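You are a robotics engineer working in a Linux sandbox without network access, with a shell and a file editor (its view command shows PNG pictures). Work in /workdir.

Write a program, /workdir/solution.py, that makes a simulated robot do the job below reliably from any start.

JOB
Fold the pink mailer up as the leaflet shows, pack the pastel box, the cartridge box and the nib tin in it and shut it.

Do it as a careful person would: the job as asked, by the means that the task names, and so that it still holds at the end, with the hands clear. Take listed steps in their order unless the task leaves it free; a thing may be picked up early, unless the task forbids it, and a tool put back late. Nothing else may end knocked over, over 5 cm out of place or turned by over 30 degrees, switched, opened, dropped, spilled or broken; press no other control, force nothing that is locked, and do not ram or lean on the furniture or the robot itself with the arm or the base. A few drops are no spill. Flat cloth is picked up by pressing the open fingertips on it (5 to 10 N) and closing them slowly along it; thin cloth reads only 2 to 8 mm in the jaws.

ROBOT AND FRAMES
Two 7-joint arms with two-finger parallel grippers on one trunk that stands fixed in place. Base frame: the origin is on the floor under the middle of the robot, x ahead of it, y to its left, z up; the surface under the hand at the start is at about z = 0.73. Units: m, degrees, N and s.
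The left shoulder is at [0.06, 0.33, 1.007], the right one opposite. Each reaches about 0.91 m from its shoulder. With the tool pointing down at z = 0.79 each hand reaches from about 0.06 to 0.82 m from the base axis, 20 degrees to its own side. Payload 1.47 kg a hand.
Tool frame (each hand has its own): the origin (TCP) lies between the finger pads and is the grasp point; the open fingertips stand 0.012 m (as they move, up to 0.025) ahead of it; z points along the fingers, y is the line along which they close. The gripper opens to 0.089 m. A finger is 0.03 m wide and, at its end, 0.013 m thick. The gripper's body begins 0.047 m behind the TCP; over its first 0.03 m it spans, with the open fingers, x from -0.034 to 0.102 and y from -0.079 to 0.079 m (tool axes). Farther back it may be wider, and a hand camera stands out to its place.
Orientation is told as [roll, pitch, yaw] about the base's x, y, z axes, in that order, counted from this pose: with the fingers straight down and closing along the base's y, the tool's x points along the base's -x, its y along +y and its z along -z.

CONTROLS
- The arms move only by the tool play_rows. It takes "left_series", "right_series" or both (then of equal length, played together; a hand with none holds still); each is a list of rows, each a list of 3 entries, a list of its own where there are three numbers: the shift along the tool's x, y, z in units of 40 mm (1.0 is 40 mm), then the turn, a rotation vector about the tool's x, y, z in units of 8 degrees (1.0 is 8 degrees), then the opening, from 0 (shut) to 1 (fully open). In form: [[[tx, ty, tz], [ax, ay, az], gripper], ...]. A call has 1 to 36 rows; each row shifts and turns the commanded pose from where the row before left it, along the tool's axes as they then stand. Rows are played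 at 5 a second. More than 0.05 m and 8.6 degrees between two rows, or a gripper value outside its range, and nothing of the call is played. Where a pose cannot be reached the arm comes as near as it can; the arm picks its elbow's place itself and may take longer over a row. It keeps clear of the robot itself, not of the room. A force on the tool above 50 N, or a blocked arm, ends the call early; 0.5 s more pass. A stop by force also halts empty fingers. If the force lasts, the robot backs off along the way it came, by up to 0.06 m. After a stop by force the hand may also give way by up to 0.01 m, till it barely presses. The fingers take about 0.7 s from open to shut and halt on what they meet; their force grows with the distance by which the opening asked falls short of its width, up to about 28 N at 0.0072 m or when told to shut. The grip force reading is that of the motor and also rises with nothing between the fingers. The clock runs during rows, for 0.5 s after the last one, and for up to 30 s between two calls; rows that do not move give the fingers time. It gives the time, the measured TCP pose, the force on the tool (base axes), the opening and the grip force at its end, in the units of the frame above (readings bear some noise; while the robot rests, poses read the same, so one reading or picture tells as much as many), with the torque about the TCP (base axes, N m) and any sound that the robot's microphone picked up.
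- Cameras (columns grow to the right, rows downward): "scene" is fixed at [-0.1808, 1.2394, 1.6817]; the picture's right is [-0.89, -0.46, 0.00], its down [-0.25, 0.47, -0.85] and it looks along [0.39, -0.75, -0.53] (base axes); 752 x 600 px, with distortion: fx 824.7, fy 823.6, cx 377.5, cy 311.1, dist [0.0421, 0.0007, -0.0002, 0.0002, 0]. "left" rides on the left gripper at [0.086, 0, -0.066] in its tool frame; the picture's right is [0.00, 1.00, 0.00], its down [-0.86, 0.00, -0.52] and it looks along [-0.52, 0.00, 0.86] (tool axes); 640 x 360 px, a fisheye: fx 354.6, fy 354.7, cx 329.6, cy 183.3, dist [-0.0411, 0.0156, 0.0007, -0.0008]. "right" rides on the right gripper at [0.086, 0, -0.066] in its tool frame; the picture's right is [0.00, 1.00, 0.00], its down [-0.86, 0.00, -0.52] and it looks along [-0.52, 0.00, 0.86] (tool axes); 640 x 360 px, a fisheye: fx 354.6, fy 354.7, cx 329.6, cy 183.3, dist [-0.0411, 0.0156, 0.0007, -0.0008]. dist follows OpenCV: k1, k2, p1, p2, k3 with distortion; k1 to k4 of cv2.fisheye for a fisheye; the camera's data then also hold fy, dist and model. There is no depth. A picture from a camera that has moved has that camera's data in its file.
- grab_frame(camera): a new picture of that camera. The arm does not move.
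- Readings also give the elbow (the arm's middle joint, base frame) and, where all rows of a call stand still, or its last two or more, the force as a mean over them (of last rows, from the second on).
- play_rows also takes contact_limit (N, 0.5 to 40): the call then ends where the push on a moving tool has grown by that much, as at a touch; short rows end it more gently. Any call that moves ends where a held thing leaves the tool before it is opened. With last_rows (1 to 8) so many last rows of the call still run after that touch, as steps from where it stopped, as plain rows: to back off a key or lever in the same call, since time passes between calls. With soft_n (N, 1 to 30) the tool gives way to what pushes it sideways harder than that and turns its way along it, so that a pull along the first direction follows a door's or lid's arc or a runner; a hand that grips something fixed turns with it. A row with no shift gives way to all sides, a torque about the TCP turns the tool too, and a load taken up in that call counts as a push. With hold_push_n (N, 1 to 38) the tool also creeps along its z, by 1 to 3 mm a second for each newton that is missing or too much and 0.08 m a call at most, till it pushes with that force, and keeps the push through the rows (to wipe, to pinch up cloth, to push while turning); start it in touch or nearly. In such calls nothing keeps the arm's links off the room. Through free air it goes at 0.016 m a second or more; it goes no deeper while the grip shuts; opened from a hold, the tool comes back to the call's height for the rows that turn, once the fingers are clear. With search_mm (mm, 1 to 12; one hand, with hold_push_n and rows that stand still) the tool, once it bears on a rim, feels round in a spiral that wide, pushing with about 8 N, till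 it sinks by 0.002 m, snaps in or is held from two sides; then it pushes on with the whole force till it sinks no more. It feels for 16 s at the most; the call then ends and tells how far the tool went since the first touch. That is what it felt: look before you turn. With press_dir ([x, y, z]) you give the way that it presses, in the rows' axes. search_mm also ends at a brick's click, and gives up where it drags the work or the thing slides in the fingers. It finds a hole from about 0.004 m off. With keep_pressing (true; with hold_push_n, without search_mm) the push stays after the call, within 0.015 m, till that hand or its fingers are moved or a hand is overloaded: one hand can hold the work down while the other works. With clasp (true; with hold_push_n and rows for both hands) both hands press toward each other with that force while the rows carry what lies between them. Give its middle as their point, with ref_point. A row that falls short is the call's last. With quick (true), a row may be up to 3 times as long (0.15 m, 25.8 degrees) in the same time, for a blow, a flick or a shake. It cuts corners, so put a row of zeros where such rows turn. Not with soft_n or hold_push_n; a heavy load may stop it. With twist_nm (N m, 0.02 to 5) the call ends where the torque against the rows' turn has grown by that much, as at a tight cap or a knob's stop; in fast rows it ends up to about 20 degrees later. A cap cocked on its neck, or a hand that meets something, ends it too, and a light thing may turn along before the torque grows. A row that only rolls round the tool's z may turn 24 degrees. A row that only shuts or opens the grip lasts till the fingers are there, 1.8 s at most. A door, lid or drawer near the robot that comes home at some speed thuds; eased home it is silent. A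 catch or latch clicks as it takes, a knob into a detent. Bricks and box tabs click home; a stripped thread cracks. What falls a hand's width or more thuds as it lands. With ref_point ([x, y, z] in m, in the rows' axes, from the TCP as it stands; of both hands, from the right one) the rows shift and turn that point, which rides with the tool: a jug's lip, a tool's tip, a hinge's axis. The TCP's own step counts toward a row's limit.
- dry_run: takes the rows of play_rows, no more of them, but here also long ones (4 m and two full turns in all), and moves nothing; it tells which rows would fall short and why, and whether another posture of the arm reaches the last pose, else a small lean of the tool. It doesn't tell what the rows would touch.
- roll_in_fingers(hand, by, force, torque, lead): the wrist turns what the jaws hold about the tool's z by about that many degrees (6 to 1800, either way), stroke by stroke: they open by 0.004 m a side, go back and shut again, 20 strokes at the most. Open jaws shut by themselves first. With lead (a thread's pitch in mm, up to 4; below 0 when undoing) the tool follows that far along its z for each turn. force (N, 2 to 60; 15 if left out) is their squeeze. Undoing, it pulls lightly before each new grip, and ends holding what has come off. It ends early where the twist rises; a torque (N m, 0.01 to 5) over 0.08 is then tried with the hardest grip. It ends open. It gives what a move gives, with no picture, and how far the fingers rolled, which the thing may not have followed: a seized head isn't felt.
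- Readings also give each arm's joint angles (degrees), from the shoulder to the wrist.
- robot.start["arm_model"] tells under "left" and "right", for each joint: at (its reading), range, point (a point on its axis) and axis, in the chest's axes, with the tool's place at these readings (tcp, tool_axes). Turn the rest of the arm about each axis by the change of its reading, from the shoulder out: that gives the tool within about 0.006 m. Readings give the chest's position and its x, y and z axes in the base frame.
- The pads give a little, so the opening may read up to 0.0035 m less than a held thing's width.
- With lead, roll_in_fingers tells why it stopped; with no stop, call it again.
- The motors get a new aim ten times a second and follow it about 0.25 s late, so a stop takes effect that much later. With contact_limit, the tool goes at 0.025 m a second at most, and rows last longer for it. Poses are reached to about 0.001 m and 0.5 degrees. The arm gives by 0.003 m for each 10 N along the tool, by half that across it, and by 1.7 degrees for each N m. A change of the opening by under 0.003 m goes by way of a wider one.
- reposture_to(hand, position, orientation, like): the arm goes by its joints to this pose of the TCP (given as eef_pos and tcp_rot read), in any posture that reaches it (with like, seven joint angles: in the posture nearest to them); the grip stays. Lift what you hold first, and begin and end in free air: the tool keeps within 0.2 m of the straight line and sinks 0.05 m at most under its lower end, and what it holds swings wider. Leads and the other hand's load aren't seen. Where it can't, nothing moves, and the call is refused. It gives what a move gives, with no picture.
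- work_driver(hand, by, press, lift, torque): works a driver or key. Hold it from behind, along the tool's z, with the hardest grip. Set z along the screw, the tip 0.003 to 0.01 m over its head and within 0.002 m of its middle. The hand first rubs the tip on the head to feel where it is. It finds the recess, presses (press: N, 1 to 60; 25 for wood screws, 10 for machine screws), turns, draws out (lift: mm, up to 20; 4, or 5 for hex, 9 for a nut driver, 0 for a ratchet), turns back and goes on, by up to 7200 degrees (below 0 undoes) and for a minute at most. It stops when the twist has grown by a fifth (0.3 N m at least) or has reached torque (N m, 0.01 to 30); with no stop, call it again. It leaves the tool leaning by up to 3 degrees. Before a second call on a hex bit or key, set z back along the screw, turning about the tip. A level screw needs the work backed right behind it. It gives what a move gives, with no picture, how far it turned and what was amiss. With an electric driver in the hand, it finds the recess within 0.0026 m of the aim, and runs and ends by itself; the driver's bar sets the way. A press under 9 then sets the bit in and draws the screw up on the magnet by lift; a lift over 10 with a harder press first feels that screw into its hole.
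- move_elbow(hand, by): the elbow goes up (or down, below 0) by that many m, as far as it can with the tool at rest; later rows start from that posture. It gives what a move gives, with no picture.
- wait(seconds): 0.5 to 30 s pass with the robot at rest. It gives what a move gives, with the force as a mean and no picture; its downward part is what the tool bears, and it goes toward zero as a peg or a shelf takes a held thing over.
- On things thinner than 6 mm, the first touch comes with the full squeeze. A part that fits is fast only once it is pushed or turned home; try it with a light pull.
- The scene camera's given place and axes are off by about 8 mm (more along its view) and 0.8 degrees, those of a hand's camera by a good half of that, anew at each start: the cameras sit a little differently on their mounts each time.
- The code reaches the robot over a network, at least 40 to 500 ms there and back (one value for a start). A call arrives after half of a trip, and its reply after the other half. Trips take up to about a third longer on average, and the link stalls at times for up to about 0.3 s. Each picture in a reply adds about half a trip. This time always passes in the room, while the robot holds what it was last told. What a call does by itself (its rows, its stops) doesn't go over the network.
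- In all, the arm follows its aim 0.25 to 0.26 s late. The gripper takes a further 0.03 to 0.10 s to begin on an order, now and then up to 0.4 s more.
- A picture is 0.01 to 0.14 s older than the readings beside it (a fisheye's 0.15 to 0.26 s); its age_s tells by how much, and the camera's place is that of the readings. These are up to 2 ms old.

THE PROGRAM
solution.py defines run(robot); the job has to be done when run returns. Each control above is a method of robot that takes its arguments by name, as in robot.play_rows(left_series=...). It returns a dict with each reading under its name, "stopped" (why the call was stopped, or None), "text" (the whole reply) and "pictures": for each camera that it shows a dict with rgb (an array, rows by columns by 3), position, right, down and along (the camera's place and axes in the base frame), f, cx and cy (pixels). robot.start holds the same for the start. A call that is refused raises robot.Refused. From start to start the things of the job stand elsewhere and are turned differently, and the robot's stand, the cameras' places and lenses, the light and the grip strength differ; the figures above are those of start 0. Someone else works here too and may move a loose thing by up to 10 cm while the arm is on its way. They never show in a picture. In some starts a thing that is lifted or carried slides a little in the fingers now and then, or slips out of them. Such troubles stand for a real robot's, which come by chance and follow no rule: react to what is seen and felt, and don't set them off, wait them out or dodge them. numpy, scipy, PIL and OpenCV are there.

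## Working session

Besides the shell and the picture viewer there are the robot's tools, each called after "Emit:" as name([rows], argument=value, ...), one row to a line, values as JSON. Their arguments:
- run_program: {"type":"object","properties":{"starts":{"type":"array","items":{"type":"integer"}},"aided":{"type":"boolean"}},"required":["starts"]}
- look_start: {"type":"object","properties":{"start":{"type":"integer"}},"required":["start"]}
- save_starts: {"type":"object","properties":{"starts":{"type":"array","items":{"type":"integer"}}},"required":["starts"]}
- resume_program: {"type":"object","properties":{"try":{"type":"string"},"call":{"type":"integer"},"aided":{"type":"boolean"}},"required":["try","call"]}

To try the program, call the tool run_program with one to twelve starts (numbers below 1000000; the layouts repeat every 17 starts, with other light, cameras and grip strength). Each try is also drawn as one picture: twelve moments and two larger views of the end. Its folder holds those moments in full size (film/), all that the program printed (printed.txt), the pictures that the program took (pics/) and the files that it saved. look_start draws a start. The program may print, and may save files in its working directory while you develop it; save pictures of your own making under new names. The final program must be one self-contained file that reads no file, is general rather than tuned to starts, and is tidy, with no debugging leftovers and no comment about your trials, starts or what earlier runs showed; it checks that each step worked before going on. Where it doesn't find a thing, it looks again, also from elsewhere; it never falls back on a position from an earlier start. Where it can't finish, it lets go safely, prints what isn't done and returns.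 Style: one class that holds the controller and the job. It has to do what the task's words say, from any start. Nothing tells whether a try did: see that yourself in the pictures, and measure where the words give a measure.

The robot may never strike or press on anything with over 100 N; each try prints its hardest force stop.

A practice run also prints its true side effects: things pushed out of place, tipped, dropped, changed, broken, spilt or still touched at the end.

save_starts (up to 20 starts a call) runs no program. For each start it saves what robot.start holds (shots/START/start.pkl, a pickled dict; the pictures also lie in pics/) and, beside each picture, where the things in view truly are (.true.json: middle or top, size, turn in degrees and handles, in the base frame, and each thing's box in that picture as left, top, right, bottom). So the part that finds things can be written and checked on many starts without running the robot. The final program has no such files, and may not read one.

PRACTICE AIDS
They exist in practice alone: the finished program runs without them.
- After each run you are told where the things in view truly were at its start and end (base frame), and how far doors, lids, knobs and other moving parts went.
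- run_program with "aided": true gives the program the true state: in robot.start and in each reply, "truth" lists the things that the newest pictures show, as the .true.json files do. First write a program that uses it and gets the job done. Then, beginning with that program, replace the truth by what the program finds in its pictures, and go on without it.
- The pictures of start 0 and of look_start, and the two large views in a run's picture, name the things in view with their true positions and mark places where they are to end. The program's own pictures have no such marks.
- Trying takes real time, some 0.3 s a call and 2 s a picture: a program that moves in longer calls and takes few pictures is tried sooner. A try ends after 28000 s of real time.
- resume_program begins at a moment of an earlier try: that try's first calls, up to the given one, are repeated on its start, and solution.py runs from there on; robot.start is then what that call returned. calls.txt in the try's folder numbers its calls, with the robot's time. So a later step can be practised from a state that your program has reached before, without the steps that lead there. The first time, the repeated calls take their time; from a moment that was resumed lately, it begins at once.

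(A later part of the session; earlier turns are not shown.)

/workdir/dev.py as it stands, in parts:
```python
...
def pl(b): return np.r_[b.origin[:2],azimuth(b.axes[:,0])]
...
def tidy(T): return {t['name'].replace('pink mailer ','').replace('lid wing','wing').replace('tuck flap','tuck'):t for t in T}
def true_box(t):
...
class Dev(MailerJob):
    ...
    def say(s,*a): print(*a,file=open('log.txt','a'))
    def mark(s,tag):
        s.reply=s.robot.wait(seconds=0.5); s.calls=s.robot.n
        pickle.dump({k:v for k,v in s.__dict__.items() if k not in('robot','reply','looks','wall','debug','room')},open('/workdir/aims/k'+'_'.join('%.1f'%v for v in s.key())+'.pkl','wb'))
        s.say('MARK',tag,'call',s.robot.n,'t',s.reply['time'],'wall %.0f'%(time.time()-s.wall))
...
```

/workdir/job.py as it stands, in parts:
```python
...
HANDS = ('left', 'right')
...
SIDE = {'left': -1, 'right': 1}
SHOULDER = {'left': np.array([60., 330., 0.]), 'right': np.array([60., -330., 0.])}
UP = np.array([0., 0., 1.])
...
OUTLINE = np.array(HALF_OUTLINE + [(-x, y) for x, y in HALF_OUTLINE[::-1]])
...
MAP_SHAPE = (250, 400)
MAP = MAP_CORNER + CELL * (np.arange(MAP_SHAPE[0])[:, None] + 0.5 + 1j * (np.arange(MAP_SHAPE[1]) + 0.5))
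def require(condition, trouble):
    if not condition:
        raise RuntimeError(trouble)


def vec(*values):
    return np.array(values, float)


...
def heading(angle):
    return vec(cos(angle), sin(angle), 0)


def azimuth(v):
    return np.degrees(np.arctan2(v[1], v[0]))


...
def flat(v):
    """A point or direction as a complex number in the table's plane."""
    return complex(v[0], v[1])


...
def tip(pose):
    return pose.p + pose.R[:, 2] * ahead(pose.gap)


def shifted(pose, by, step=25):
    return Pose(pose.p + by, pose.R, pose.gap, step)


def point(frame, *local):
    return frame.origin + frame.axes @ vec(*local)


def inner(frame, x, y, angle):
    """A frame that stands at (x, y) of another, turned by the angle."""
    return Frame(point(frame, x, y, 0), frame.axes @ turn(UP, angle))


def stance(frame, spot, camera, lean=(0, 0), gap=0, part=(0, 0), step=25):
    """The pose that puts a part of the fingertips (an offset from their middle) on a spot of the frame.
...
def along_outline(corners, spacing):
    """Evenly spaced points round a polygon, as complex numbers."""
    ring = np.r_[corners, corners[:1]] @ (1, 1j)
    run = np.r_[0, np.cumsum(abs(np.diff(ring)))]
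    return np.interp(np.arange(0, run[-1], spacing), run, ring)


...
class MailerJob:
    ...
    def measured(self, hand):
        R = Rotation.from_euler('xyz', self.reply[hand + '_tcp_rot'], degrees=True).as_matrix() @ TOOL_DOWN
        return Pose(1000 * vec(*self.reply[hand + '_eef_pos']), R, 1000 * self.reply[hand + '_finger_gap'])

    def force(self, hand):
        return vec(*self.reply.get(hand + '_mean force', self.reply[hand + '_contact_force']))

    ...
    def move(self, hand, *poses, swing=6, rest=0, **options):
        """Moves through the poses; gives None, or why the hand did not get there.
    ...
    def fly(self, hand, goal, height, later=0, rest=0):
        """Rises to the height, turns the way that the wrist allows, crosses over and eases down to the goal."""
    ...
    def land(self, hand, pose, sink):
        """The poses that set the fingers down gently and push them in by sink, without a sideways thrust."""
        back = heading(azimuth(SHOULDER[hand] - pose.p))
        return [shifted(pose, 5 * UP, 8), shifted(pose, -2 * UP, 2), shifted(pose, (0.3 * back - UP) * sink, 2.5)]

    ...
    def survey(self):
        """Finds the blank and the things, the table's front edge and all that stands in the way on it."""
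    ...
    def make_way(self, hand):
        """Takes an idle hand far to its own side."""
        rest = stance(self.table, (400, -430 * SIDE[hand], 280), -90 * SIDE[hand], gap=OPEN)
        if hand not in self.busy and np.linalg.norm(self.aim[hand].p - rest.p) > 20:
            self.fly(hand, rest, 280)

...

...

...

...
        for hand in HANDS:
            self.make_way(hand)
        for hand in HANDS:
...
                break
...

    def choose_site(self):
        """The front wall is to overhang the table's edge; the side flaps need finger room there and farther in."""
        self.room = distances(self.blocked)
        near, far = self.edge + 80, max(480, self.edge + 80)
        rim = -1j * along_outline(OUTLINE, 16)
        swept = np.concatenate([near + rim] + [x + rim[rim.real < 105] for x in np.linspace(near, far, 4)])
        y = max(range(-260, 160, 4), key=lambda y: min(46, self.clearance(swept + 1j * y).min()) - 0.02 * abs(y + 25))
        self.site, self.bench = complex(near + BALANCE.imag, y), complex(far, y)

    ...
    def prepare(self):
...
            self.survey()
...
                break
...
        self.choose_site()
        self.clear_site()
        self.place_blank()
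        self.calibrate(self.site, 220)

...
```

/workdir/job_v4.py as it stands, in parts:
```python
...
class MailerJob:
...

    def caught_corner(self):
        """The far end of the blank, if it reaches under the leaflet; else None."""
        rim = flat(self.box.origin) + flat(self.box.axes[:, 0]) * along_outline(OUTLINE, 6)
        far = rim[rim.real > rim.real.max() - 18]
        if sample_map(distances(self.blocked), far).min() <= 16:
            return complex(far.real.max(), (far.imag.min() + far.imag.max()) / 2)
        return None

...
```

Emit:
run_program(starts=[3,16], aided=true)

```text
start 3: the program ran to its end; ended at 54 s after 30 calls; force stops 1, the hardest at 50 N; side effects: none; picture: runs/126_start3/film.png
truly, at the start (base frame, m): pink mailer middle [0.592, -0.103, 0.732], turned 139.0 degrees; pastel box middle [0.47, 0.104, 0.739], turned -73.0 degrees; pink mailer inside top [0.59, -0.106, 0.734], turned 139.0 degrees; cartridge box middle [0.673, -0.003, 0.738], turned 89.0 degrees; nib tin middle [0.614, 0.153, 0.738], turned 45.0 degrees; pink mailer lid middle [0.493, -0.218, 0.732], turned to 0.0 degrees (shut 90.0, open 0.0); pink mailer right lid wing middle [0.42, -0.154, 0.732], turned to 0.2 degrees (shut 90.0, open 0.0); pink mailer tuck flap middle [0.446, -0.272, 0.732], turned to 0.1 degrees (shut 90.0, open 0.0); pink mailer back wall middle [0.542, -0.161, 0.732], turned to 0.8 degrees (shut 90.0, open 0.0); pink mailer right back ear middle [0.463, -0.091, 0.732], turned to 0.1 degrees (shut 90.0, open 0.0); pink mailer left lid wing middle [0.566, -0.281, 0.732], turned to 0.3 degrees (shut 90.0, open 0.0); pink mailer left back ear middle [0.623, -0.23, 0.732], turned to 0.2 degrees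 (shut 90.0, open 0.0); yellow art marker cap middle [0.428, 0.186, 0.74], turned 102.0 degrees; blue art marker cap middle [0.407, 0.236, 0.74], turned 102.0 degrees; pink mailer right outer wall middle [0.505, -0.027, 0.733], turned to -0.1 degrees (shut 90.0, open 0.0); teal art marker cap middle [0.52, 0.189, 0.74], turned 82.0 degrees
truly, at the end (base frame, m): pink mailer middle [0.62, -0.06, 0.733], turned 133.0 degrees; pastel box middle [0.458, 0.129, 0.739], turned -70.0 degrees; pink mailer inside top [0.617, -0.063, 0.734], turned 133.0 degrees; cartridge box middle [0.706, 0.033, 0.738], turned 105.0 degrees; nib tin middle [0.614, 0.153, 0.738], turned 45.0 degrees; pink mailer left wall top middle [0.72, -0.168, 0.733], turned to 0.5 degrees (shut 90.0, open 0.0); pink mailer left inner wall middle [0.74, -0.19, 0.733], turned to 0.5 degrees (shut 90.0, open 0.0); pink mailer left outer wall middle [0.699, -0.145, 0.733], turned to -0.0 degrees (shut 90.0, open 0.0); pink mailer left back ear middle [0.637, -0.189, 0.732], turned to 0.5 degrees (shut 90.0, open 0.0); mailer leaflet middle [0.862, -0.2, 0.863], turned -92.0 degrees; pink mailer left front ear middle [0.747, -0.087, 0.733], turned to -1.9 degrees (shut 90.0, open 0.0); pink mailer left lid wing middle [0.574, -0.234, 0.732], turned to 0.4 degrees (shut 90.0, open 0.0); pink mailer back wall middle [0.564, -0.112, 0.732], turned to 1.0 degrees (shut 90.0, open 0.0); pink mailer front wall middle [0.676, -0.008, 0.734], turned to -0.5 degrees (shut 90.0, open 0.0); yellow art marker cap middle [0.428, 0.186, 0.74], turned 102.0 degrees; pink mailer lid middle [0.509, -0.162, 0.731], turned to 0.1 degrees (shut 90.0, open 0.0)
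truly, parts that move: pink mailer lid turns from 90 (shut) to 0 (open) degrees: 0 at the start, 0 to 0.4 on the way, 0.1 at the end; pink mailer right lid wing turns from 90 (shut) to 0 (open) degrees: 0.2 at the start, 0.2 to 0.2 on the way, 0.2 at the end; pink mailer tuck flap turns from 90 (shut) to 0 (open) degrees: 0.1 at the start, 0.1 to 0.1 on the way, 0.1 at the end; pink mailer back wall turns from 90 (shut) to 0 (open) degrees: 0.8 at the start, 0.8 to 1.2 on the way, 1 at the end; pink mailer right back ear turns from 90 (shut) to 0 (open) degrees: 0.1 at the start, 0.1 to 0.1 on the way, 0.1 at the end; pink mailer left lid wing turns from 90 (shut) to 0 (open) degrees: 0.3 at the start, 0.3 to 0.4 on the way, 0.4 at the end; pink mailer left back ear turns from 90 (shut) to 0 (open) degrees: 0.2 at the start, 0.2 to 0.5 on the way, 0.5 at the end; pink mailer right outer wall turns from 90 (shut) to 0 (open) degrees: -0.1 at the start, -0.1 to -0 on the way, -0 at the end

start 16: the program ran to its end; ended at 56 s after 25 calls; force stops 1, the hardest at 50 N; side effects: none; picture: runs/126_start16/film.png
truly, at the start (base frame, m): pink mailer middle [0.555, -0.184, 0.733], turned 45.0 degrees; pastel box middle [0.329, 0.118, 0.739], turned 135.0 degrees; pink mailer inside top [0.552, -0.181, 0.734], turned 45.0 degrees; cartridge box middle [0.324, -0.17, 0.738], turned 38.0 degrees; nib tin middle [0.509, 0.168, 0.738], turned 154.0 degrees; pink mailer left wall top middle [0.452, -0.288, 0.733], turned to -0.1 degrees (shut 90.0, open 0.0); pink mailer left inner wall middle [0.43, -0.31, 0.733], turned to 0.2 degrees (shut 90.0, open 0.0); pink mailer left outer wall middle [0.473, -0.266, 0.733], turned to -0.1 degrees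 (shut 90.0, open 0.0); pink mailer left front ear middle [0.534, -0.312, 0.735], turned to -0.1 degrees (shut 90.0, open 0.0); teal art marker cap middle [0.42, 0.239, 0.74], turned 82.0 degrees; pink mailer left back ear middle [0.427, -0.207, 0.732], turned to 0.4 degrees (shut 90.0, open 0.0); yellow art marker cap middle [0.328, 0.236, 0.74], turned 102.0 degrees; orange art marker cap middle [0.436, 0.291, 0.74], turned 89.0 degrees; pink mailer front wall middle [0.609, -0.237, 0.735], turned to -0.1 degrees (shut 90.0, open 0.0); pink mailer left lid wing middle [0.379, -0.146, 0.732], turned to 0.6 degrees (shut 90.0, open 0.0); album spacer middle [0.414, -0.495, 0.747], turned -90.0 degrees
truly, at the end (base frame, m): pink mailer middle [0.58, -0.199, 0.733], turned 43.0 degrees; pastel box middle [0.329, 0.118, 0.739], turned 135.0 degrees; pink mailer inside top [0.577, -0.196, 0.734], turned 43.0 degrees; cartridge box middle [0.315, -0.177, 0.738], turned 34.0 degrees; nib tin middle [0.509, 0.168, 0.738], turned 154.0 degrees; pink mailer right outer wall middle [0.665, -0.12, 0.733], turned to 0.1 degrees (shut 90.0, open 0.0); pink mailer right wall top middle [0.688, -0.099, 0.733], turned to 0.4 degrees (shut 90.0, open 0.0); pink mailer right inner wall middle [0.71, -0.079, 0.733], turned to 0.4 degrees (shut 90.0, open 0.0); pink mailer right back ear middle [0.607, -0.072, 0.732], turned to 0.7 degrees (shut 90.0, open 0.0); pink mailer right front ear middle [0.709, -0.182, 0.733], turned to -1.8 degrees (shut 90.0, open 0.0); pink mailer right lid wing middle [0.548, -0.021, 0.732], turned to 0.7 degrees (shut 90.0, open 0.0); pink mailer back wall middle [0.528, -0.142, 0.732], turned to 1.0 degrees (shut 90.0, open 0.0); mailer leaflet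 middle [0.827, -0.19, 0.863], turned -93.0 degrees; pink mailer front wall middle [0.631, -0.255, 0.734], turned to -0.5 degrees (shut 90.0, open 0.0); pink mailer lid middle [0.477, -0.087, 0.731], turned to 0.1 degrees (shut 90.0, open 0.0); teal art marker cap middle [0.42, 0.239, 0.74], turned 82.0 degrees
truly, parts that move: pink mailer left wall top turns from 90 (shut) to 0 (open) degrees: -0.1 at the start, -0.1 to -0.1 on the way, -0.1 at the end; pink mailer left inner wall turns from 90 (shut) to 0 (open) degrees: 0.2 at the start, 0.2 to 0.2 on the way, 0.2 at the end; pink mailer left outer wall turns from 90 (shut) to 0 (open) degrees: -0.1 at the start, -0.2 to -0.1 on the way, -0.2 at the end; pink mailer left front ear turns from 90 (shut) to 0 (open) degrees: -0.1 at the start, -0.1 to -0.1 on the way, -0.1 at the end; pink mailer left back ear turns from 90 (shut) to 0 (open) degrees: 0.4 at the start, 0.4 to 0.4 on the way, 0.4 at the end; pink mailer front wall turns from 90 (shut) to 0 (open) degrees: -0.1 at the start, -0.7 to -0 on the way, -0.5 at the end; pink mailer left lid wing turns from 90 (shut) to 0 (open) degrees: 0.6 at the start, 0.6 to 0.6 on the way, 0.6 at the end; pink mailer right lid wing turns from 90 (shut) to 0 (open) degrees: 0.5 at the start, 0.5 to 0.7 on the way, 0.7 at the end
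```

```bash
cd /workdir; grep -h -E "^(TRUE|!)" runs/126_start3/log.txt runs/126_start16/log.txt | sed -e 's/ L \[.*R / R /' | cut -c1-200
```

```text
TRUE start t=9 [596.8 -96.  137.1] [0.73, 0.735] None ov 26.6 R [ 399.7 -430.  1010.3] [-0.1 -0.   0.2]
TRUE over t=13 [598.6 -92.7 136.3] [0.73, 0.735] ([0.851, -0.213, 0.863], -93.0, 0) ov 26.9 R [ 724.  -198.7  776.6] [-0.5  0.2  0.8]
TRUE landed t=16 [601.4 -89.1 135.2] [0.73, 0.735] ([0.851, -0.213, 0.863], -93.0, 0) ov 27.5 R [ 734.1 -184.5  737.1] [-1.2 -0.9  3.2]
TRUE press 15 t=20 [607.4 -84.  133.8] [0.73, 0.735] ([0.853, -0.212, 0.863], -93.0, 0) ov 30.7 R [ 735.2 -184.9  736.1] [-3.7 -3.5 12.7]
!  14 right press:415 stopped in row 4 (right hand): the force on the tool passed its limit at 50 N (the readings are from after the stop); the commanded pose is now the measured one
TRUE press 28 t=25 [611.9 -81.8 134. ] [0.73, 0.735] ([0.857, -0.209, 0.863], -92.0, 0) ov 35.6 R [ 737.3 -186.5  737.2] [-7.7 -5.  23.3]
TRUE press 42 t=33 [621.7 -70.7 133.2] [0.73, 0.735] ([0.864, -0.203, 0.863], -92.0, 0) ov 43.7 R [ 741.2 -186.5  735. ] [-5.5 -5.3 25.5]
TRUE dwelt t=39 [622.8 -66.7 133.3] [0.73, 0.735] ([0.865, -0.201, 0.863], -92.0, 0) ov 45.0 R [ 743.  -186.6  735.4] [-2.5 -3.4 22. ]
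TRUE dragged t=42 [620.1 -63.1 132.9] [0.73, 0.735] ([0.862, -0.2, 0.863], -92.0, 0) ov 41.4 R [ 730.  -185.4  735. ] [ 1.8 -2.1 20.6]
TRUE off t=45 [620.1 -61.5 132.8] [0.73, 0.735] ([0.862, -0.2, 0.863], -92.0, 0) ov 41.3 R [ 705.6 -191.3  846.1] [ 0.2 -0.4 -0.4]
TRUE later t=54 [620.2 -59.9 132.7] [0.73, 0.735] ([0.862, -0.2, 0.863], -92.0, 0) ov 41.2 R [ 705.4 -191.2  846. ] [0. 0. 0.]
TRUE start t=9 [ 561. -198.   47.] [0.73, 0.735] None ov 16.5 R [ 398.3 -430.3 1010.7] [-0.  -0.1 -0. ]
TRUE over t=14 [ 562.8 -204.8   47.4] [0.73, 0.735] ([0.81, -0.188, 0.863], -91.0, 0) ov 17.4 R [690.7 -84.2 778.1] [-0.4  0.8  0.8]
TRUE landed t=18 [ 565.  -209.    47.7] [0.73, 0.735] ([0.811, -0.189, 0.863], -90.0, 0) ov 19.0 R [699.2 -86.9 738. ] [-1.5  0.1  4. ]
TRUE press 15 t=22 [ 568.6 -210.    47.7] [0.73, 0.735] ([0.813, -0.19, 0.863], -91.0, 0) ov 22.7 R [700.8 -85.4 737.6] [-4.2  0.5 13.1]
TRUE press 28 t=30 [ 572.5 -199.8   44.2] [0.73, 0.735] ([0.818, -0.19, 0.863], -92.0, 0) ov 33.6 R [702.8 -84.5 736.6] [-6.5 -0.1 22.8]
!  16 right press:415 stopped in row 4 (right hand): the force on the tool passed its limit at 50 N (the readings are from after the stop); the commanded pose is now the measured one
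TRUE press 42 t=33 [ 574.3 -195.2   43. ] [0.73, 0.735] ([0.821, -0.189, 0.863], -92.0, 0) ov 37.7 R [703.3 -85.7 737.9] [-8.1 -1.2 26.8]
TRUE dwelt t=39 [ 578.  -195.9   42.3] [0.73, 0.735] ([0.825, -0.19, 0.863], -93.0, 0) ov 42.7 R [702.8 -85.3 737.5] [-2.5  0.1  6.9]
TRUE dragged t=43 [ 580.  -196.    42.3] [0.73, 0.735] ([0.826, -0.19, 0.863], -93.0, 0) ov 44.7 R [688.3 -84.9 737.5] [-2.2 -0.4  6.2]
TRUE off t=46 [ 580.1 -196.7   42.4] [0.73, 0.735] ([0.827, -0.19, 0.863], -93.0, 0) ov 44.5 R [662.6 -95.6 830.3] [-0.5  0.3 -0.6]
TRUE later t=55 [ 579.9 -198.6   42.7] [0.73, 0.735] ([0.827, -0.19, 0.863], -93.0, 0) ov 43.9 R [662.5 -95.6 830.2] [0.  0.1 0. ]
```

```bash
cd /workdir; cat > /tmp/p2.py <<'EOF'
s=open('job.py').read()
def rep(a,b):
    global s
    assert s.count(a)==1,(a,s.count(a))
    s=s.replace(a,b)
a=s.index("    def caught_corner("); b=s.index("    def choose_site(")
s=s[:a]+'''    def leaflet_foot(self):
        """A frame on the foot of what stands behind the blank, x pointing into it, and the blank's outline in that frame."""
        rim = flat(self.box.origin) + flat(self.box.axes[:, 0]) * along_outline(OUTLINE, 4)
        corner = rim[rim.real.argmax()]
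        behind = self.blocked & (MAP.real > corner.real - 70) | (MAP.real > corner.real + 100)
        border = MAP[behind.argmax(0), range(MAP_SHAPE[1])][abs(MAP.imag[0] - corner.imag) < 140]
        clear, yaw = max((np.percentile(((border - corner) / flat(heading(yaw))).real, 20), yaw) for yaw in range(-9, 10))
        foot = corner + clear * flat(heading(yaw))
        return inner(self.table, foot.real, foot.imag, yaw), (rim - foot) / flat(heading(yaw))

    def free_blank(self, foot, rim):
        """Squeezes the blank's corner out from under the leaflet, between two fingers that slide along its foot."""
        near, deepest = rim.imag[rim.real > -28], rim.imag[rim.real > rim.real.max() - 16]
        starts = {'left': near.max() + 28, 'right': near.min() - 28}
        ends = {hand: (deepest.min() + deepest.max()) / 2 - 38 * SIDE[hand] for hand in HANDS}

        def finger(hand, y):
            reach = flat(SHOULDER[hand] - point(foot, 0, y, 0))
            way = 180 + SIDE[hand] * max(18, SIDE[hand] * np.angle(-reach, True))
            lean = np.interp(abs(reach), (840, 950), (32, 56))
            x = np.interp(lean, (32, 56), (-18, -7)) - max(0, 10 - abs(y - starts[hand]) / 2)
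            return stance(foot, (x, y, 0), way - 180, lean * heading(way)[:2], 0, 15 * heading(way)[:2], 2)
        for hand in HANDS:
            self.make_way(hand)
        for hand in HANDS:
            pose = finger(hand, starts[hand])
            self.fly(hand, shifted(pose, vec(-20, 0, 40)), 150)
            self.move(hand, shifted(pose, 12 * UP, 12), *self.land(hand, pose, 2), rest=1)
        places = dict(starts)
        for hand in HANDS * 70:
            left = {each: SIDE[each] * (ends[each] - places[each]) for each in HANDS}
            if max(left.values()) < 1:
                break
            felt = self.force(hand) @ foot.axes
            drag = -SIDE[hand] * felt[1]
            advance = min(left[hand], np.clip((30 - drag) / 3, -2, 4) * left[hand] / max(left.values()))
            places[hand] += SIDE[hand] * advance
            pose = finger(hand, places[hand])
            sink = (pose.p - self.aim[hand].p)[2] + np.clip((12 + 0.5 * drag - felt[2]) / 3, -3, 3)
            if self.move(hand, shifted(pose, (0.3 * heading(azimuth(SHOULDER[hand] - pose.p)) - UP) * sink, 2), rest=2):
                places[hand] = ((tip(self.aim[hand]) - tip(pose)) @ foot.axes)[1] + places[hand]
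        for hand in HANDS:
            pose = self.measured(hand)._replace(gap=0)
            self.move(hand, shifted(pose, vec(0, -8 * SIDE[hand], 4), 4), shifted(pose, vec(-40, -40 * SIDE[hand], 90)))

'''+s[b:]
rep("""        self.survey()
        require(self.caught_corner() is None, 'the blank is caught under the leaflet')
""","""        for tries in range(4):
            self.survey()
            foot, rim = self.leaflet_foot()
            if rim.real.max() < 8:
                break
            require(tries < 3, 'the blank is caught under the leaflet')
            self.free_blank(foot, rim)
""")
open('job.py','w').write(s)
EOF
python3 /tmp/p2.py; cat > t3.py <<'EOF'
from dev import *
class T(Dev):
    def tell(s,tag='',cams=('scene',)):
        t={}
        for c in cams: t.update(tidy(s.robot.grab_frame(camera=c)['truth']))
        b=true_box(t); l=t.get('mailer leaflet'); c=None
        if b: rim=flat(b.origin)+flat(b.axes[:,0])*along_outline(OUTLINE,3); c=np.round(rim[rim.real.argmax()])
        s.say('TRUE',tag,'t=%.0f'%s.reply['time'],b and pl(b),c,t.get('pink mailer',{}).get('foot_top_z'),l and (l['centre'][:2],l['yaw']),'L',tip(s.measured('left')),s.force('left'),'R',tip(s.measured('right')),s.force('right'))
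    on=False
    def send(s,h,path,**kw):
        t=super().send(h,path,**kw)
        if s.on:
            s.k+=1
            if s.k%8==0: s.tell()
        return t
    def test(s):
        s.survey(); foot,rim=s.leaflet_foot(); s.say('TRUE foot',pl(foot),rim.real.max().round(1)); s.mark('surveyed')
        s.on=True; s.k=2; s.free_blank(foot,rim); s.on=False
        s.make_way('left'); s.make_way('right'); s.tell('end',('scene','right'))
EOF
```

```text
(no output)
```

Emit:
run_program(starts=[3,5,16], aided=true)

```text
start 3: the program ran to its end; ended at 154 s after 103 calls; force stops 4, the hardest at 50 N; side effects: none; picture: runs/127_start3/film.png
truly, at the start (base frame, m): pink mailer middle [0.592, -0.103, 0.732], turned 139.0 degrees; pastel box middle [0.47, 0.104, 0.739], turned -73.0 degrees; pink mailer inside top [0.59, -0.106, 0.734], turned 139.0 degrees; cartridge box middle [0.673, -0.003, 0.738], turned 89.0 degrees; nib tin middle [0.614, 0.153, 0.738], turned 45.0 degrees; pink mailer lid middle [0.493, -0.218, 0.732], turned to 0.0 degrees (shut 90.0, open 0.0); pink mailer right lid wing middle [0.42, -0.154, 0.732], turned to 0.2 degrees (shut 90.0, open 0.0); pink mailer tuck flap middle [0.446, -0.272, 0.732], turned to 0.1 degrees (shut 90.0, open 0.0); pink mailer back wall middle [0.542, -0.161, 0.732], turned to 0.8 degrees (shut 90.0, open 0.0); pink mailer right back ear middle [0.463, -0.091, 0.732], turned to 0.1 degrees (shut 90.0, open 0.0); pink mailer left lid wing middle [0.566, -0.281, 0.732], turned to 0.3 degrees (shut 90.0, open 0.0); pink mailer left back ear middle [0.623, -0.23, 0.732], turned to 0.2 degrees (shut 90.0, open 0.0); yellow art marker cap middle [0.428, 0.186, 0.74], turned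 102.0 degrees; blue art marker cap middle [0.407, 0.236, 0.74], turned 102.0 degrees; pink mailer right outer wall middle [0.505, -0.027, 0.733], turned to -0.1 degrees (shut 90.0, open 0.0); teal art marker cap middle [0.52, 0.189, 0.74], turned 82.0 degrees
truly, at the end (base frame, m): pink mailer middle [0.619, -0.205, 0.733], turned 152.0 degrees; pastel box middle [0.461, 0.127, 0.739], turned -70.0 degrees; pink mailer inside top [0.618, -0.209, 0.734], turned 152.0 degrees; cartridge box middle [0.7, 0.019, 0.738], turned 108.0 degrees; nib tin middle [0.614, 0.153, 0.738], turned 45.0 degrees; marker stand middle [0.5, 0.49, 0.761], turned -90.0 degrees; pink art marker cap middle [0.406, 0.342, 0.74], turned 103.0 degrees; album spacer middle [0.382, -0.545, 0.747], turned -90.0 degrees; album spacer middle [0.426, -0.545, 0.747], turned -90.0 degrees; album spacer middle [0.47, -0.545, 0.747], turned -90.0 degrees; spacer rest middle [0.448, -0.545, 0.738], turned 0.0 degrees; red art marker cap middle [0.417, 0.297, 0.74], turned 87.0 degrees; pink mailer tuck flap middle [0.514, -0.401, 0.732], turned to 0.4 degrees (shut 90.0, open 0.0); album spacer middle [0.514, -0.545, 0.747], turned -90.0 degrees; green art marker cap middle [0.529, 0.346, 0.74], turned 80.0 degrees; pink mailer right lid wing middle [0.462, -0.293, 0.732], turned to 0.5 degrees (shut 90.0, open 0.0)
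truly, parts that move: pink mailer lid turns from 90 (shut) to 0 (open) degrees: 0 at the start, -0.1 to 0.6 on the way, 0.1 at the end; pink mailer right lid wing turns from 90 (shut) to 0 (open) degrees: 0.2 at the start, 0.2 to 0.5 on the way, 0.5 at the end; pink mailer tuck flap turns from 90 (shut) to 0 (open) degrees: 0.1 at the start, 0.1 to 0.4 on the way, 0.4 at the end; pink mailer back wall turns from 90 (shut) to 0 (open) degrees: 0.8 at the start, 0.3 to 1.3 on the way, 1.1 at the end; pink mailer right back ear turns from 90 (shut) to 0 (open) degrees: 0.1 at the start, 0.1 to 0.4 on the way, 0.4 at the end; pink mailer left lid wing turns from 90 (shut) to 0 (open) degrees: 0.3 at the start, 0.3 to 0.9 on the way, 0.8 at the end; pink mailer left back ear turns from 90 (shut) to 0 (open) degrees: 0.2 at the start, 0.2 to 1 on the way, 0.9 at the end; pink mailer right outer wall turns from 90 (shut) to 0 (open) degrees: -0.1 at the start, -0.2 to -0 on the way, -0.1 at the end

start 5: the program ran to its end; ended at 236 s after 183 calls; force stops 0; side effects: none; picture: runs/127_start5/film.png
truly, at the start (base frame, m): pink mailer middle [0.637, -0.206, 0.733], turned -112.0 degrees; pastel box middle [0.519, 0.044, 0.739], turned 146.0 degrees; pink mailer inside top [0.641, -0.208, 0.734], turned -112.0 degrees; cartridge box middle [0.692, 0.157, 0.738], turned 72.0 degrees; nib tin middle [0.61, 0.038, 0.738], turned 89.0 degrees; yellow art marker cap middle [0.528, 0.236, 0.74], turned 102.0 degrees; blue art marker cap middle [0.507, 0.286, 0.74], turned 102.0 degrees; pink mailer right front ear middle [0.527, -0.276, 0.732], turned to 1.0 degrees (shut 90.0, open 0.0); red art marker cap middle [0.517, 0.347, 0.74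], turned 87.0 degrees; teal art marker cap middle [0.62, 0.239, 0.74], turned 82.0 degrees; pink mailer front wall middle [0.566, -0.178, 0.733], turned to 0.1 degrees (shut 90.0, open 0.0); pink art marker cap middle [0.506, 0.392, 0.74], turned 103.0 degrees; orange art marker cap middle [0.636, 0.291, 0.74], turned 89.0 degrees; pink mailer right outer wall middle [0.593, -0.314, 0.732], turned to 0.9 degrees (shut 90.0, open 0.0); pink mailer right wall top middle [0.581, -0.342, 0.732], turned to 0.1 degrees (shut 90.0, open 0.0); pink mailer right inner wall middle [0.57, -0.37, 0.732], turned to 0.1 degrees (shut 90.0, open 0.0)
truly, at the end (base frame, m): pink mailer middle [0.657, -0.132, 0.733], turned -117.0 degrees; pastel box middle [0.519, 0.044, 0.739], turned 146.0 degrees; pink mailer inside top [0.661, -0.134, 0.734], turned -117.0 degrees; cartridge box middle [0.692, 0.157, 0.738], turned 72.0 degrees; nib tin middle [0.607, 0.044, 0.738], turned 88.0 degrees; album spacer middle [0.476, -0.488, 0.747], turned -90.0 degrees; album spacer middle [0.52, -0.488, 0.747], turned -90.0 degrees; pink art marker cap middle [0.506, 0.392, 0.74], turned 103.0 degrees; red art marker cap middle [0.517, 0.347, 0.74], turned 87.0 degrees; spacer rest middle [0.542, -0.488, 0.738], turned 0.0 degrees; album spacer middle [0.564, -0.488, 0.747], turned -90.0 degrees; blue art marker cap middle [0.507, 0.286, 0.74], turned 102.0 degrees; album spacer middle [0.608, -0.489, 0.747], turned -90.0 degrees; marker stand middle [0.6, 0.54, 0.761], turned -90.0 degrees; green art marker cap middle [0.629, 0.396, 0.74], turned 80.0 degrees; yellow art marker cap middle [0.528, 0.236, 0.74], turned 102.0 degrees
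truly, parts that move: pink mailer right front ear turns from 90 (shut) to 0 (open) degrees: 1 at the start, 0.9 to 1.1 on the way, 1 at the end; pink mailer front wall turns from 90 (shut) to 0 (open) degrees: 0.1 at the start, 0.1 to 0.1 on the way, 0.1 at the end; pink mailer right outer wall turns from 90 (shut) to 0 (open) degrees: 0.9 at the start, 0.6 to 0.9 on the way, 0.7 at the end; pink mailer right wall top turns from 90 (shut) to 0 (open) degrees: 0.1 at the start, 0.1 to 0.2 on the way, 0.1 at the end; pink mailer right inner wall turns from 90 (shut) to 0 (open) degrees: 0.1 at the start, 0.1 to 0.1 on the way, 0.1 at the end; pink mailer left front ear turns from 90 (shut) to 0 (open) degrees: -0.1 at the start, -0.1 to -0.1 on the way, -0.1 at the end; pink mailer right back ear turns from 90 (shut) to 0 (open) degrees: 1.1 at the start, 1 to 1.2 on the way, 1.2 at the end; pink mailer back wall turns from 90 (shut) to 0 (open) degrees: -0 at the start, -0.1 to -0 on the way, -0.1 at the end

start 16: the program ran to its end; ended at 187 s after 98 calls; force stops 2, the hardest at 50 N; side effects: none; picture: runs/127_start16/film.png
truly, at the start (base frame, m): pink mailer middle [0.555, -0.184, 0.733], turned 45.0 degrees; pastel box middle [0.329, 0.118, 0.739], turned 135.0 degrees; pink mailer inside top [0.552, -0.181, 0.734], turned 45.0 degrees; cartridge box middle [0.324, -0.17, 0.738], turned 38.0 degrees; nib tin middle [0.509, 0.168, 0.738], turned 154.0 degrees; pink mailer left wall top middle [0.452, -0.288, 0.733], turned to -0.1 degrees (shut 90.0, open 0.0); pink mailer left inner wall middle [0.43, -0.31, 0.733], turned to 0.2 degrees (shut 90.0, open 0.0); pink mailer left outer wall middle [0.473, -0.266, 0.733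], turned to -0.1 degrees (shut 90.0, open 0.0); pink mailer left front ear middle [0.534, -0.312, 0.735], turned to -0.1 degrees (shut 90.0, open 0.0); teal art marker cap middle [0.42, 0.239, 0.74], turned 82.0 degrees; pink mailer left back ear middle [0.427, -0.207, 0.732], turned to 0.4 degrees (shut 90.0, open 0.0); yellow art marker cap middle [0.328, 0.236, 0.74], turned 102.0 degrees; orange art marker cap middle [0.436, 0.291, 0.74], turned 89.0 degrees; pink mailer front wall middle [0.609, -0.237, 0.735], turned to -0.1 degrees (shut 90.0, open 0.0); pink mailer left lid wing middle [0.379, -0.146, 0.732], turned to 0.6 degrees (shut 90.0, open 0.0); album spacer middle [0.414, -0.495, 0.747], turned -90.0 degrees
truly, at the end (base frame, m): pink mailer middle [0.608, -0.229, 0.733], turned 46.0 degrees; pastel box middle [0.329, 0.118, 0.739], turned 135.0 degrees; pink mailer inside top [0.605, -0.226, 0.734], turned 46.0 degrees; cartridge box middle [0.315, -0.177, 0.738], turned 33.0 degrees; nib tin middle [0.509, 0.168, 0.738], turned 154.0 degrees; album spacer middle [0.414, -0.495, 0.747], turned -90.0 degrees; album spacer middle [0.37, -0.495, 0.747], turned -90.0 degrees; green art marker cap middle [0.429, 0.396, 0.74], turned 80.0 degrees; marker stand middle [0.4, 0.54, 0.761], turned -90.0 degrees; album spacer middle [0.326, -0.495, 0.747], turned -90.0 degrees; purple art marker cap middle [0.43, 0.342, 0.74], turned 98.0 degrees; spacer rest middle [0.348, -0.495, 0.738], turned 0.0 degrees; pink art marker cap middle [0.306, 0.392, 0.74], turned 103.0 degrees; album spacer middle [0.282, -0.495, 0.747], turned -90.0 degrees; red art marker cap middle [0.317, 0.347, 0.74], turned 87.0 degrees; pink mailer left inner wall middle [0.484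, -0.355, 0.733], turned to 0.1 degrees (shut 90.0, open 0.0)
truly, parts that move: pink mailer left wall top turns from 90 (shut) to 0 (open) degrees: -0.1 at the start, -0.1 to -0 on the way, -0 at the end; pink mailer left inner wall turns from 90 (shut) to 0 (open) degrees: 0.2 at the start, 0.1 to 0.2 on the way, 0.1 at the end; pink mailer left outer wall turns from 90 (shut) to 0 (open) degrees: -0.1 at the start, -0.2 to 0.1 on the way, -0.1 at the end; pink mailer left front ear turns from 90 (shut) to 0 (open) degrees: -0.1 at the start, -0.1 to 0.3 on the way, 0 at the end; pink mailer left back ear turns from 90 (shut) to 0 (open) degrees: 0.4 at the start, 0.4 to 0.5 on the way, 0.5 at the end; pink mailer front wall turns from 90 (shut) to 0 (open) degrees: -0.1 at the start, -3.5 to 1.6 on the way, -0.5 at the end; pink mailer left lid wing turns from 90 (shut) to 0 (open) degrees: 0.6 at the start, 0.4 to 0.6 on the way, 0.5 at the end; pink mailer back wall turns from 90 (shut) to 0 (open) degrees: 1 at the start, 0 to 1.3 on the way, 1 at the end
```

```bash
cd /workdir; for s in 3 5 16; do echo == $s; grep -h -E "^(TRUE|!)" runs/127_start$s/log.txt | sed -e 's/  */ /g' | cut -c1-200 | head -26; done
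```

```text
== 3
TRUE foot [ 748.2 -198.3 -3. ] 28.7
TRUE t=47 [607.1 -76.5 131.1] (773-202j) [0.73, 0.735] ([0.848, -0.216], -92.0) L [739.4 -45.6 738. ] [-0.2 1.4 4.5] R [ 727.8 -284.9 737.9] [ 0. -1. 2.9]
TRUE t=59 [605.3 -81. 132.4] (774-203j) [0.73, 0.735] ([0.848, -0.218], -91.0) L [746.7 -58.5 737.9] [-2.5 5.6 11.7] R [ 730.2 -282.9 737.9] [-3.9 -4.7 11.3]
TRUE t=69 [605. -99. 136.1] (781-210j) [0.732, 0.737] ([0.855, -0.226], -90.0) L [750.1 -73.8 738. ] [ 1.1 5.7 12.7] R [ 734.8 -278.8 737.8] [-4. -6.4 14.3]
TRUE t=80 [ 590. -111.7 143.6] (779-198j) [0.731, 0.737] ([0.856, -0.219], -90.0) L [749.8 -88.9 738. ] [ 0.8 7.2 14.8] R [ 740. -275.1 738.1] [-0.3 -9.4 15.4]
! 48 left free_blank:814 stopped in row 4 (right hand): the force on the tool passed its limit at 50 N (the readings are from after the stop); the commanded pose is now the measured one
! 52 left free_blank:814 stopped in row 5 (right hand): the force on the tool passed its limit at 50 N (the readings are from after the stop); the commanded pose is now the measured one
TRUE t=92 [ 598.2 -135. 144.1] (788-220j) [0.73, 0.735] ([0.865, -0.236], -85.0) L [ 747. -102.1 737.9] [-0.1 0.6 4.3] R [ 741.4 -256.3 742.2] [ 0.3 0.2 -0.2]
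TRUE t=103 [ 602.7 -153. 146.9] (796-229j) [0.73, 0.735] ([0.874, -0.244], -82.0) L [ 749.4 -113.8 738. ] [ 1.5 4.4 11.1] R [ 741.2 -253.4 741.8] [-3.3 -0.7 11.3]
TRUE t=113 [ 607.4 -183.6 152.4] (807-240j) [0.73, 0.735] ([0.887, -0.249], -75.0) L [ 748.3 -131.8 738.2] [ 3.1 2.6 12.1] R [ 740.8 -245.6 741.7] [-6.2 -0.8 12.7]
! 77 left free_blank:814 stopped in row 3 (right hand): the force on the tool passed its limit at 50 N (the readings are from after the stop); the commanded pose is now the measured one
! 79 left free_blank:814 stopped in row 3 (right hand): the force on the tool passed its limit at 50 N (the readings are from after the stop); the commanded pose is now the measured one
TRUE t=124 [ 612.1 -193.2 153.4] (813-247j) [0.73, 0.734] ([0.892, -0.249], -72.0) L [ 744.8 -140.4 739.8] [1. 0.2 6.2] R [ 740.8 -239.6 741.6] [-5. -0.4 9.8]
TRUE t=134 [ 614.7 -203.5 152.6] (815-260j) [0.73, 0.734] ([0.893, -0.261], -72.0) L [ 745.9 -155.4 740.6] [ 1.5 3.1 10.7] R [ 740.3 -235.3 742. ] [-4.1 -0.3 10.7]
TRUE end t=154 [ 619. -205. 152.] (818-263j) [0.73, 0.735] None L [ 400.1 429.5 1008.6] [-0.5 0.2 0. ] R [ 401.3 -430.5 1009.2] [-0.8 -0.5 -0.2]
== 5
TRUE foot [ 866. -242.5 0. ] 31.7
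! 17 left free_blank:802 left hand out of reach, approached as far as the arm can: row 1 (row 1: the arm is stretched; short by 0.013 m and 0.0 degrees)
TRUE t=47 [ 654.2 -181.2 -119.1] (898-240j) [0.73, 0.736] ([0.961, -0.155], -86.0) L [ 833.1 -121.7 782.1] [ 0.7 0. -0.4] R [ 849.3 -376. 738. ] [-1. -0.1 2.5]
! 21 left free_blank:814 left hand out of reach, approached as far as the arm can: row 2 (row 2: the arm is stretched; short by 0.003 m and 0.0 degrees)
! 23 left free_blank:814 left hand out of reach, approached as far as the arm can: row 2 (row 2: the arm is stretched; short by 0.004 m and 0.0 degrees)
! 25 left free_blank:814 left hand out of reach, approached as far as the arm can: row 2 (row 2: the arm is stretched; short by 0.005 m and 0.0 degrees)
! 27 left free_blank:814 left hand out of reach, approached as far as the arm can: row 2 (row 2: the arm is stretched; short by 0.004 m and 0.0 degrees)
TRUE t=58 [ 654.9 -182.6 -118.7] (899-240j) [0.73, 0.736] ([0.962, -0.155], -86.0) L [ 833.9 -121.3 782.5] [-0.3 -0.1 0. ] R [ 855.2 -368.8 737.7] [-2.3 -5.5 10.3]
! 30 left free_blank:814 left hand out of reach, approached as far as the arm can: row 2 (row 2: the arm is stretched; short by 0.004 m and 0.0 degrees)
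! 32 left free_blank:814 left hand out of reach, approached as far as the arm can: row 2 (row 2: the arm is stretched; short by 0.004 m and 0.0 degrees)
! 34 left free_blank:814 left hand out of reach, approached as far as the arm can: row 4 (row 4: the arm is stretched; short by 0.004 m and 0.0 degrees)
! 36 left free_blank:814 left hand out of reach, approached as far as the arm can: row 2 (row 2: the arm is stretched; short by 0.004 m and 0.0 degrees)
TRUE t=69 [ 655.1 -182.9 -118.2] (900-239j) [0.73, 0.735] ([0.962, -0.155], -86.0) L [ 835.3 -119.4 782.6] [ 0. -0. 0.1] R [ 859.4 -361.2 737.8] [-2.5 -7.5 13.7]
! 39 left free_blank:814 left hand out of reach, approached as far as the arm can: row 2 (row 2: the arm is stretched; short by 0.004 m and 0.0 degrees)
! 41 left free_blank:814 left hand out of reach, approached as far as the arm can: row 2 (row 2: the arm is stretched; short by 0.004 m and 0.0 degrees)
! 43 left free_blank:814 left hand out of reach, approached as far as the arm can: row 2 (row 2: the arm is stretched; short by 0.004 m and 0.0 degrees)
! 45 left free_blank:814 left hand out of reach, approached as far as the arm can: row 2 (row 2: the arm is stretched; short by 0.004 m and 0.0 degrees)
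TRUE t=79 [ 653.9 -177.8 -118.3] (899-234j) [0.73, 0.735] ([0.961, -0.153], -87.0) L [ 836. -117.8 783.4] [ 0.1 -0.2 -0.2] R [ 859.5 -353.2 738.1] [ 0.2 -8.8 14.7]
! 48 left free_blank:814 left hand out of reach, approached as far as the arm can: row 2 (row 2: the arm is stretched; short by 0.003 m and 0.0 degrees)
! 50 left free_blank:814 left hand out of reach, approached as far as the arm can: row 2 (row 2: the arm is stretched; short by 0.004 m and 0.0 degrees)
! 52 left free_blank:814 left hand out of reach, approached as far as the arm can: row 2 (row 2: the arm is stretched; short by 0.004 m and 0.0 degrees)
! 54 left free_blank:814 left hand out of reach, approached as far as the arm can: row 2 (row 2: the arm is stretched; short by 0.004 m and 0.0 degrees)
TRUE t=89 [ 651.9 -172.2 -118.8] (896-230j) [0.73, 0.735] ([0.959, -0.151], -87.0) L [ 836.9 -117. 784.4] [ 0.2 -0.1 -0.1] R [ 859.2 -346.2 738.2] [-0.7 -9.3 16. ]
! 57 left free_blank:814 left hand out of reach, approached as far as the arm can: row 2 (row 2: the arm is stretched; short by 0.004 m and 0.0 degrees)
! 59 left free_blank:814 left hand out of reach, approached as far as the arm can: row 2 (row 2: the arm is stretched; short by 0.004 m and 0.0 degrees)
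! 61 left free_blank:814 left hand out of reach, approached as far as the arm can: row 2 (row 2: the arm is stretched; short by 0.004 m and 0.0 degrees)
== 16
TRUE foot [714. -93.9 0. ] 20.9
TRUE t=54 [ 567.4 -225.4 46.8] (737-107j) [0.73, 0.734] ([0.814, -0.192], -89.0) L [696.5 -28.1 737.7] [-1.5 0.7 4. ] R [ 698.4 -261.4 738.6] [ 0.6 -1.7 5.9]
TRUE t=68 [ 563.7 -220.6 46.3] (735-104j) [0.73, 0.735] ([0.809, -0.188], -91.0) L [698.5 -29.8 737.6] [-4.4 5.1 12.3] R [ 704.1 -250.3 737.8] [-3.3 -6.8 13.6]
TRUE t=82 [ 565.6 -205.7 44.9] (739-93j) [0.73, 0.735] ([0.813, -0.174], -90.0) L [702. -32.6 737.7] [-3.3 6.3 13.2] R [ 708.4 -235.8 738.1] [-1.3 -7.9 14. ]
TRUE t=96 [ 565.4 -201.8 45.9] (737-86j) [0.73, 0.735] ([0.812, -0.163], -89.0) L [707.3 -35.4 738. ] [-0.2 6.9 14.3] R [ 710.1 -221.8 738.1] [ -0.2 -10.3 15.8]
TRUE t=111 [ 570.6 -208.2 47.9] (738-87j) [0.73, 0.734] ([0.815, -0.161], -89.0) L [710. -40.2 738.4] [-0.6 7.1 15.9] R [ 707.7 -199.5 740.8] [-2.5 -5.5 16.1]
! 62 right free_blank:814 stopped in row 4 (right hand): the force on the tool passed its limit at 50 N (the readings are from after the stop); the commanded pose is now the measured one
TRUE t=126 [ 583. -227.2 52.1] (741-94j) [0.73, 0.734] ([0.823, -0.162], -86.0) L [709.3 -47.8 737.9] [0.3 3.1 6.4] R [ 709.8 -179.3 741.1] [-1.1 0.6 6.4]
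TRUE t=141 [ 596. -235.3 52.2] (754-102j) [0.73, 0.734] ([0.836, -0.168], -85.0) L [709.4 -49.4 737.9] [-0.5 6.5 13. ] R [ 709. -163.4 742.1] [-3.9 -1.1 11.3]
! 79 left free_blank:814 stopped in row 3 (right hand): the force on the tool passed its limit at 50 N (the readings are from after the stop); the commanded pose is now the measured one
TRUE t=156 [ 599.1 -237.9 48.8] (765-114j) [0.73, 0.735] ([0.842, -0.182], -87.0) L [706.3 -55. 738. ] [-2.5 1. 6.4] R [ 708.7 -146.6 742. ] [-4.7 -0.5 10.1]
TRUE t=171 [ 607.6 -226.4 45. ] (781-114j) [0.73, 0.735] ([0.854, -0.185], -90.0) L [709. -60.4 738.2] [-1.9 7.1 12.3] R [ 708.1 -133.2 741.6] [-6.3 -3.8 12.5]
TRUE end t=186 [ 608. -229. 46.] (780-113j) [0.73, 0.735] None L [ 401.8 429.1 1008.1] [ 0.2 -0.4 0.1] R [ 401.5 -430.7 1007.9] [-0.6 -0.4 -0.2]
```

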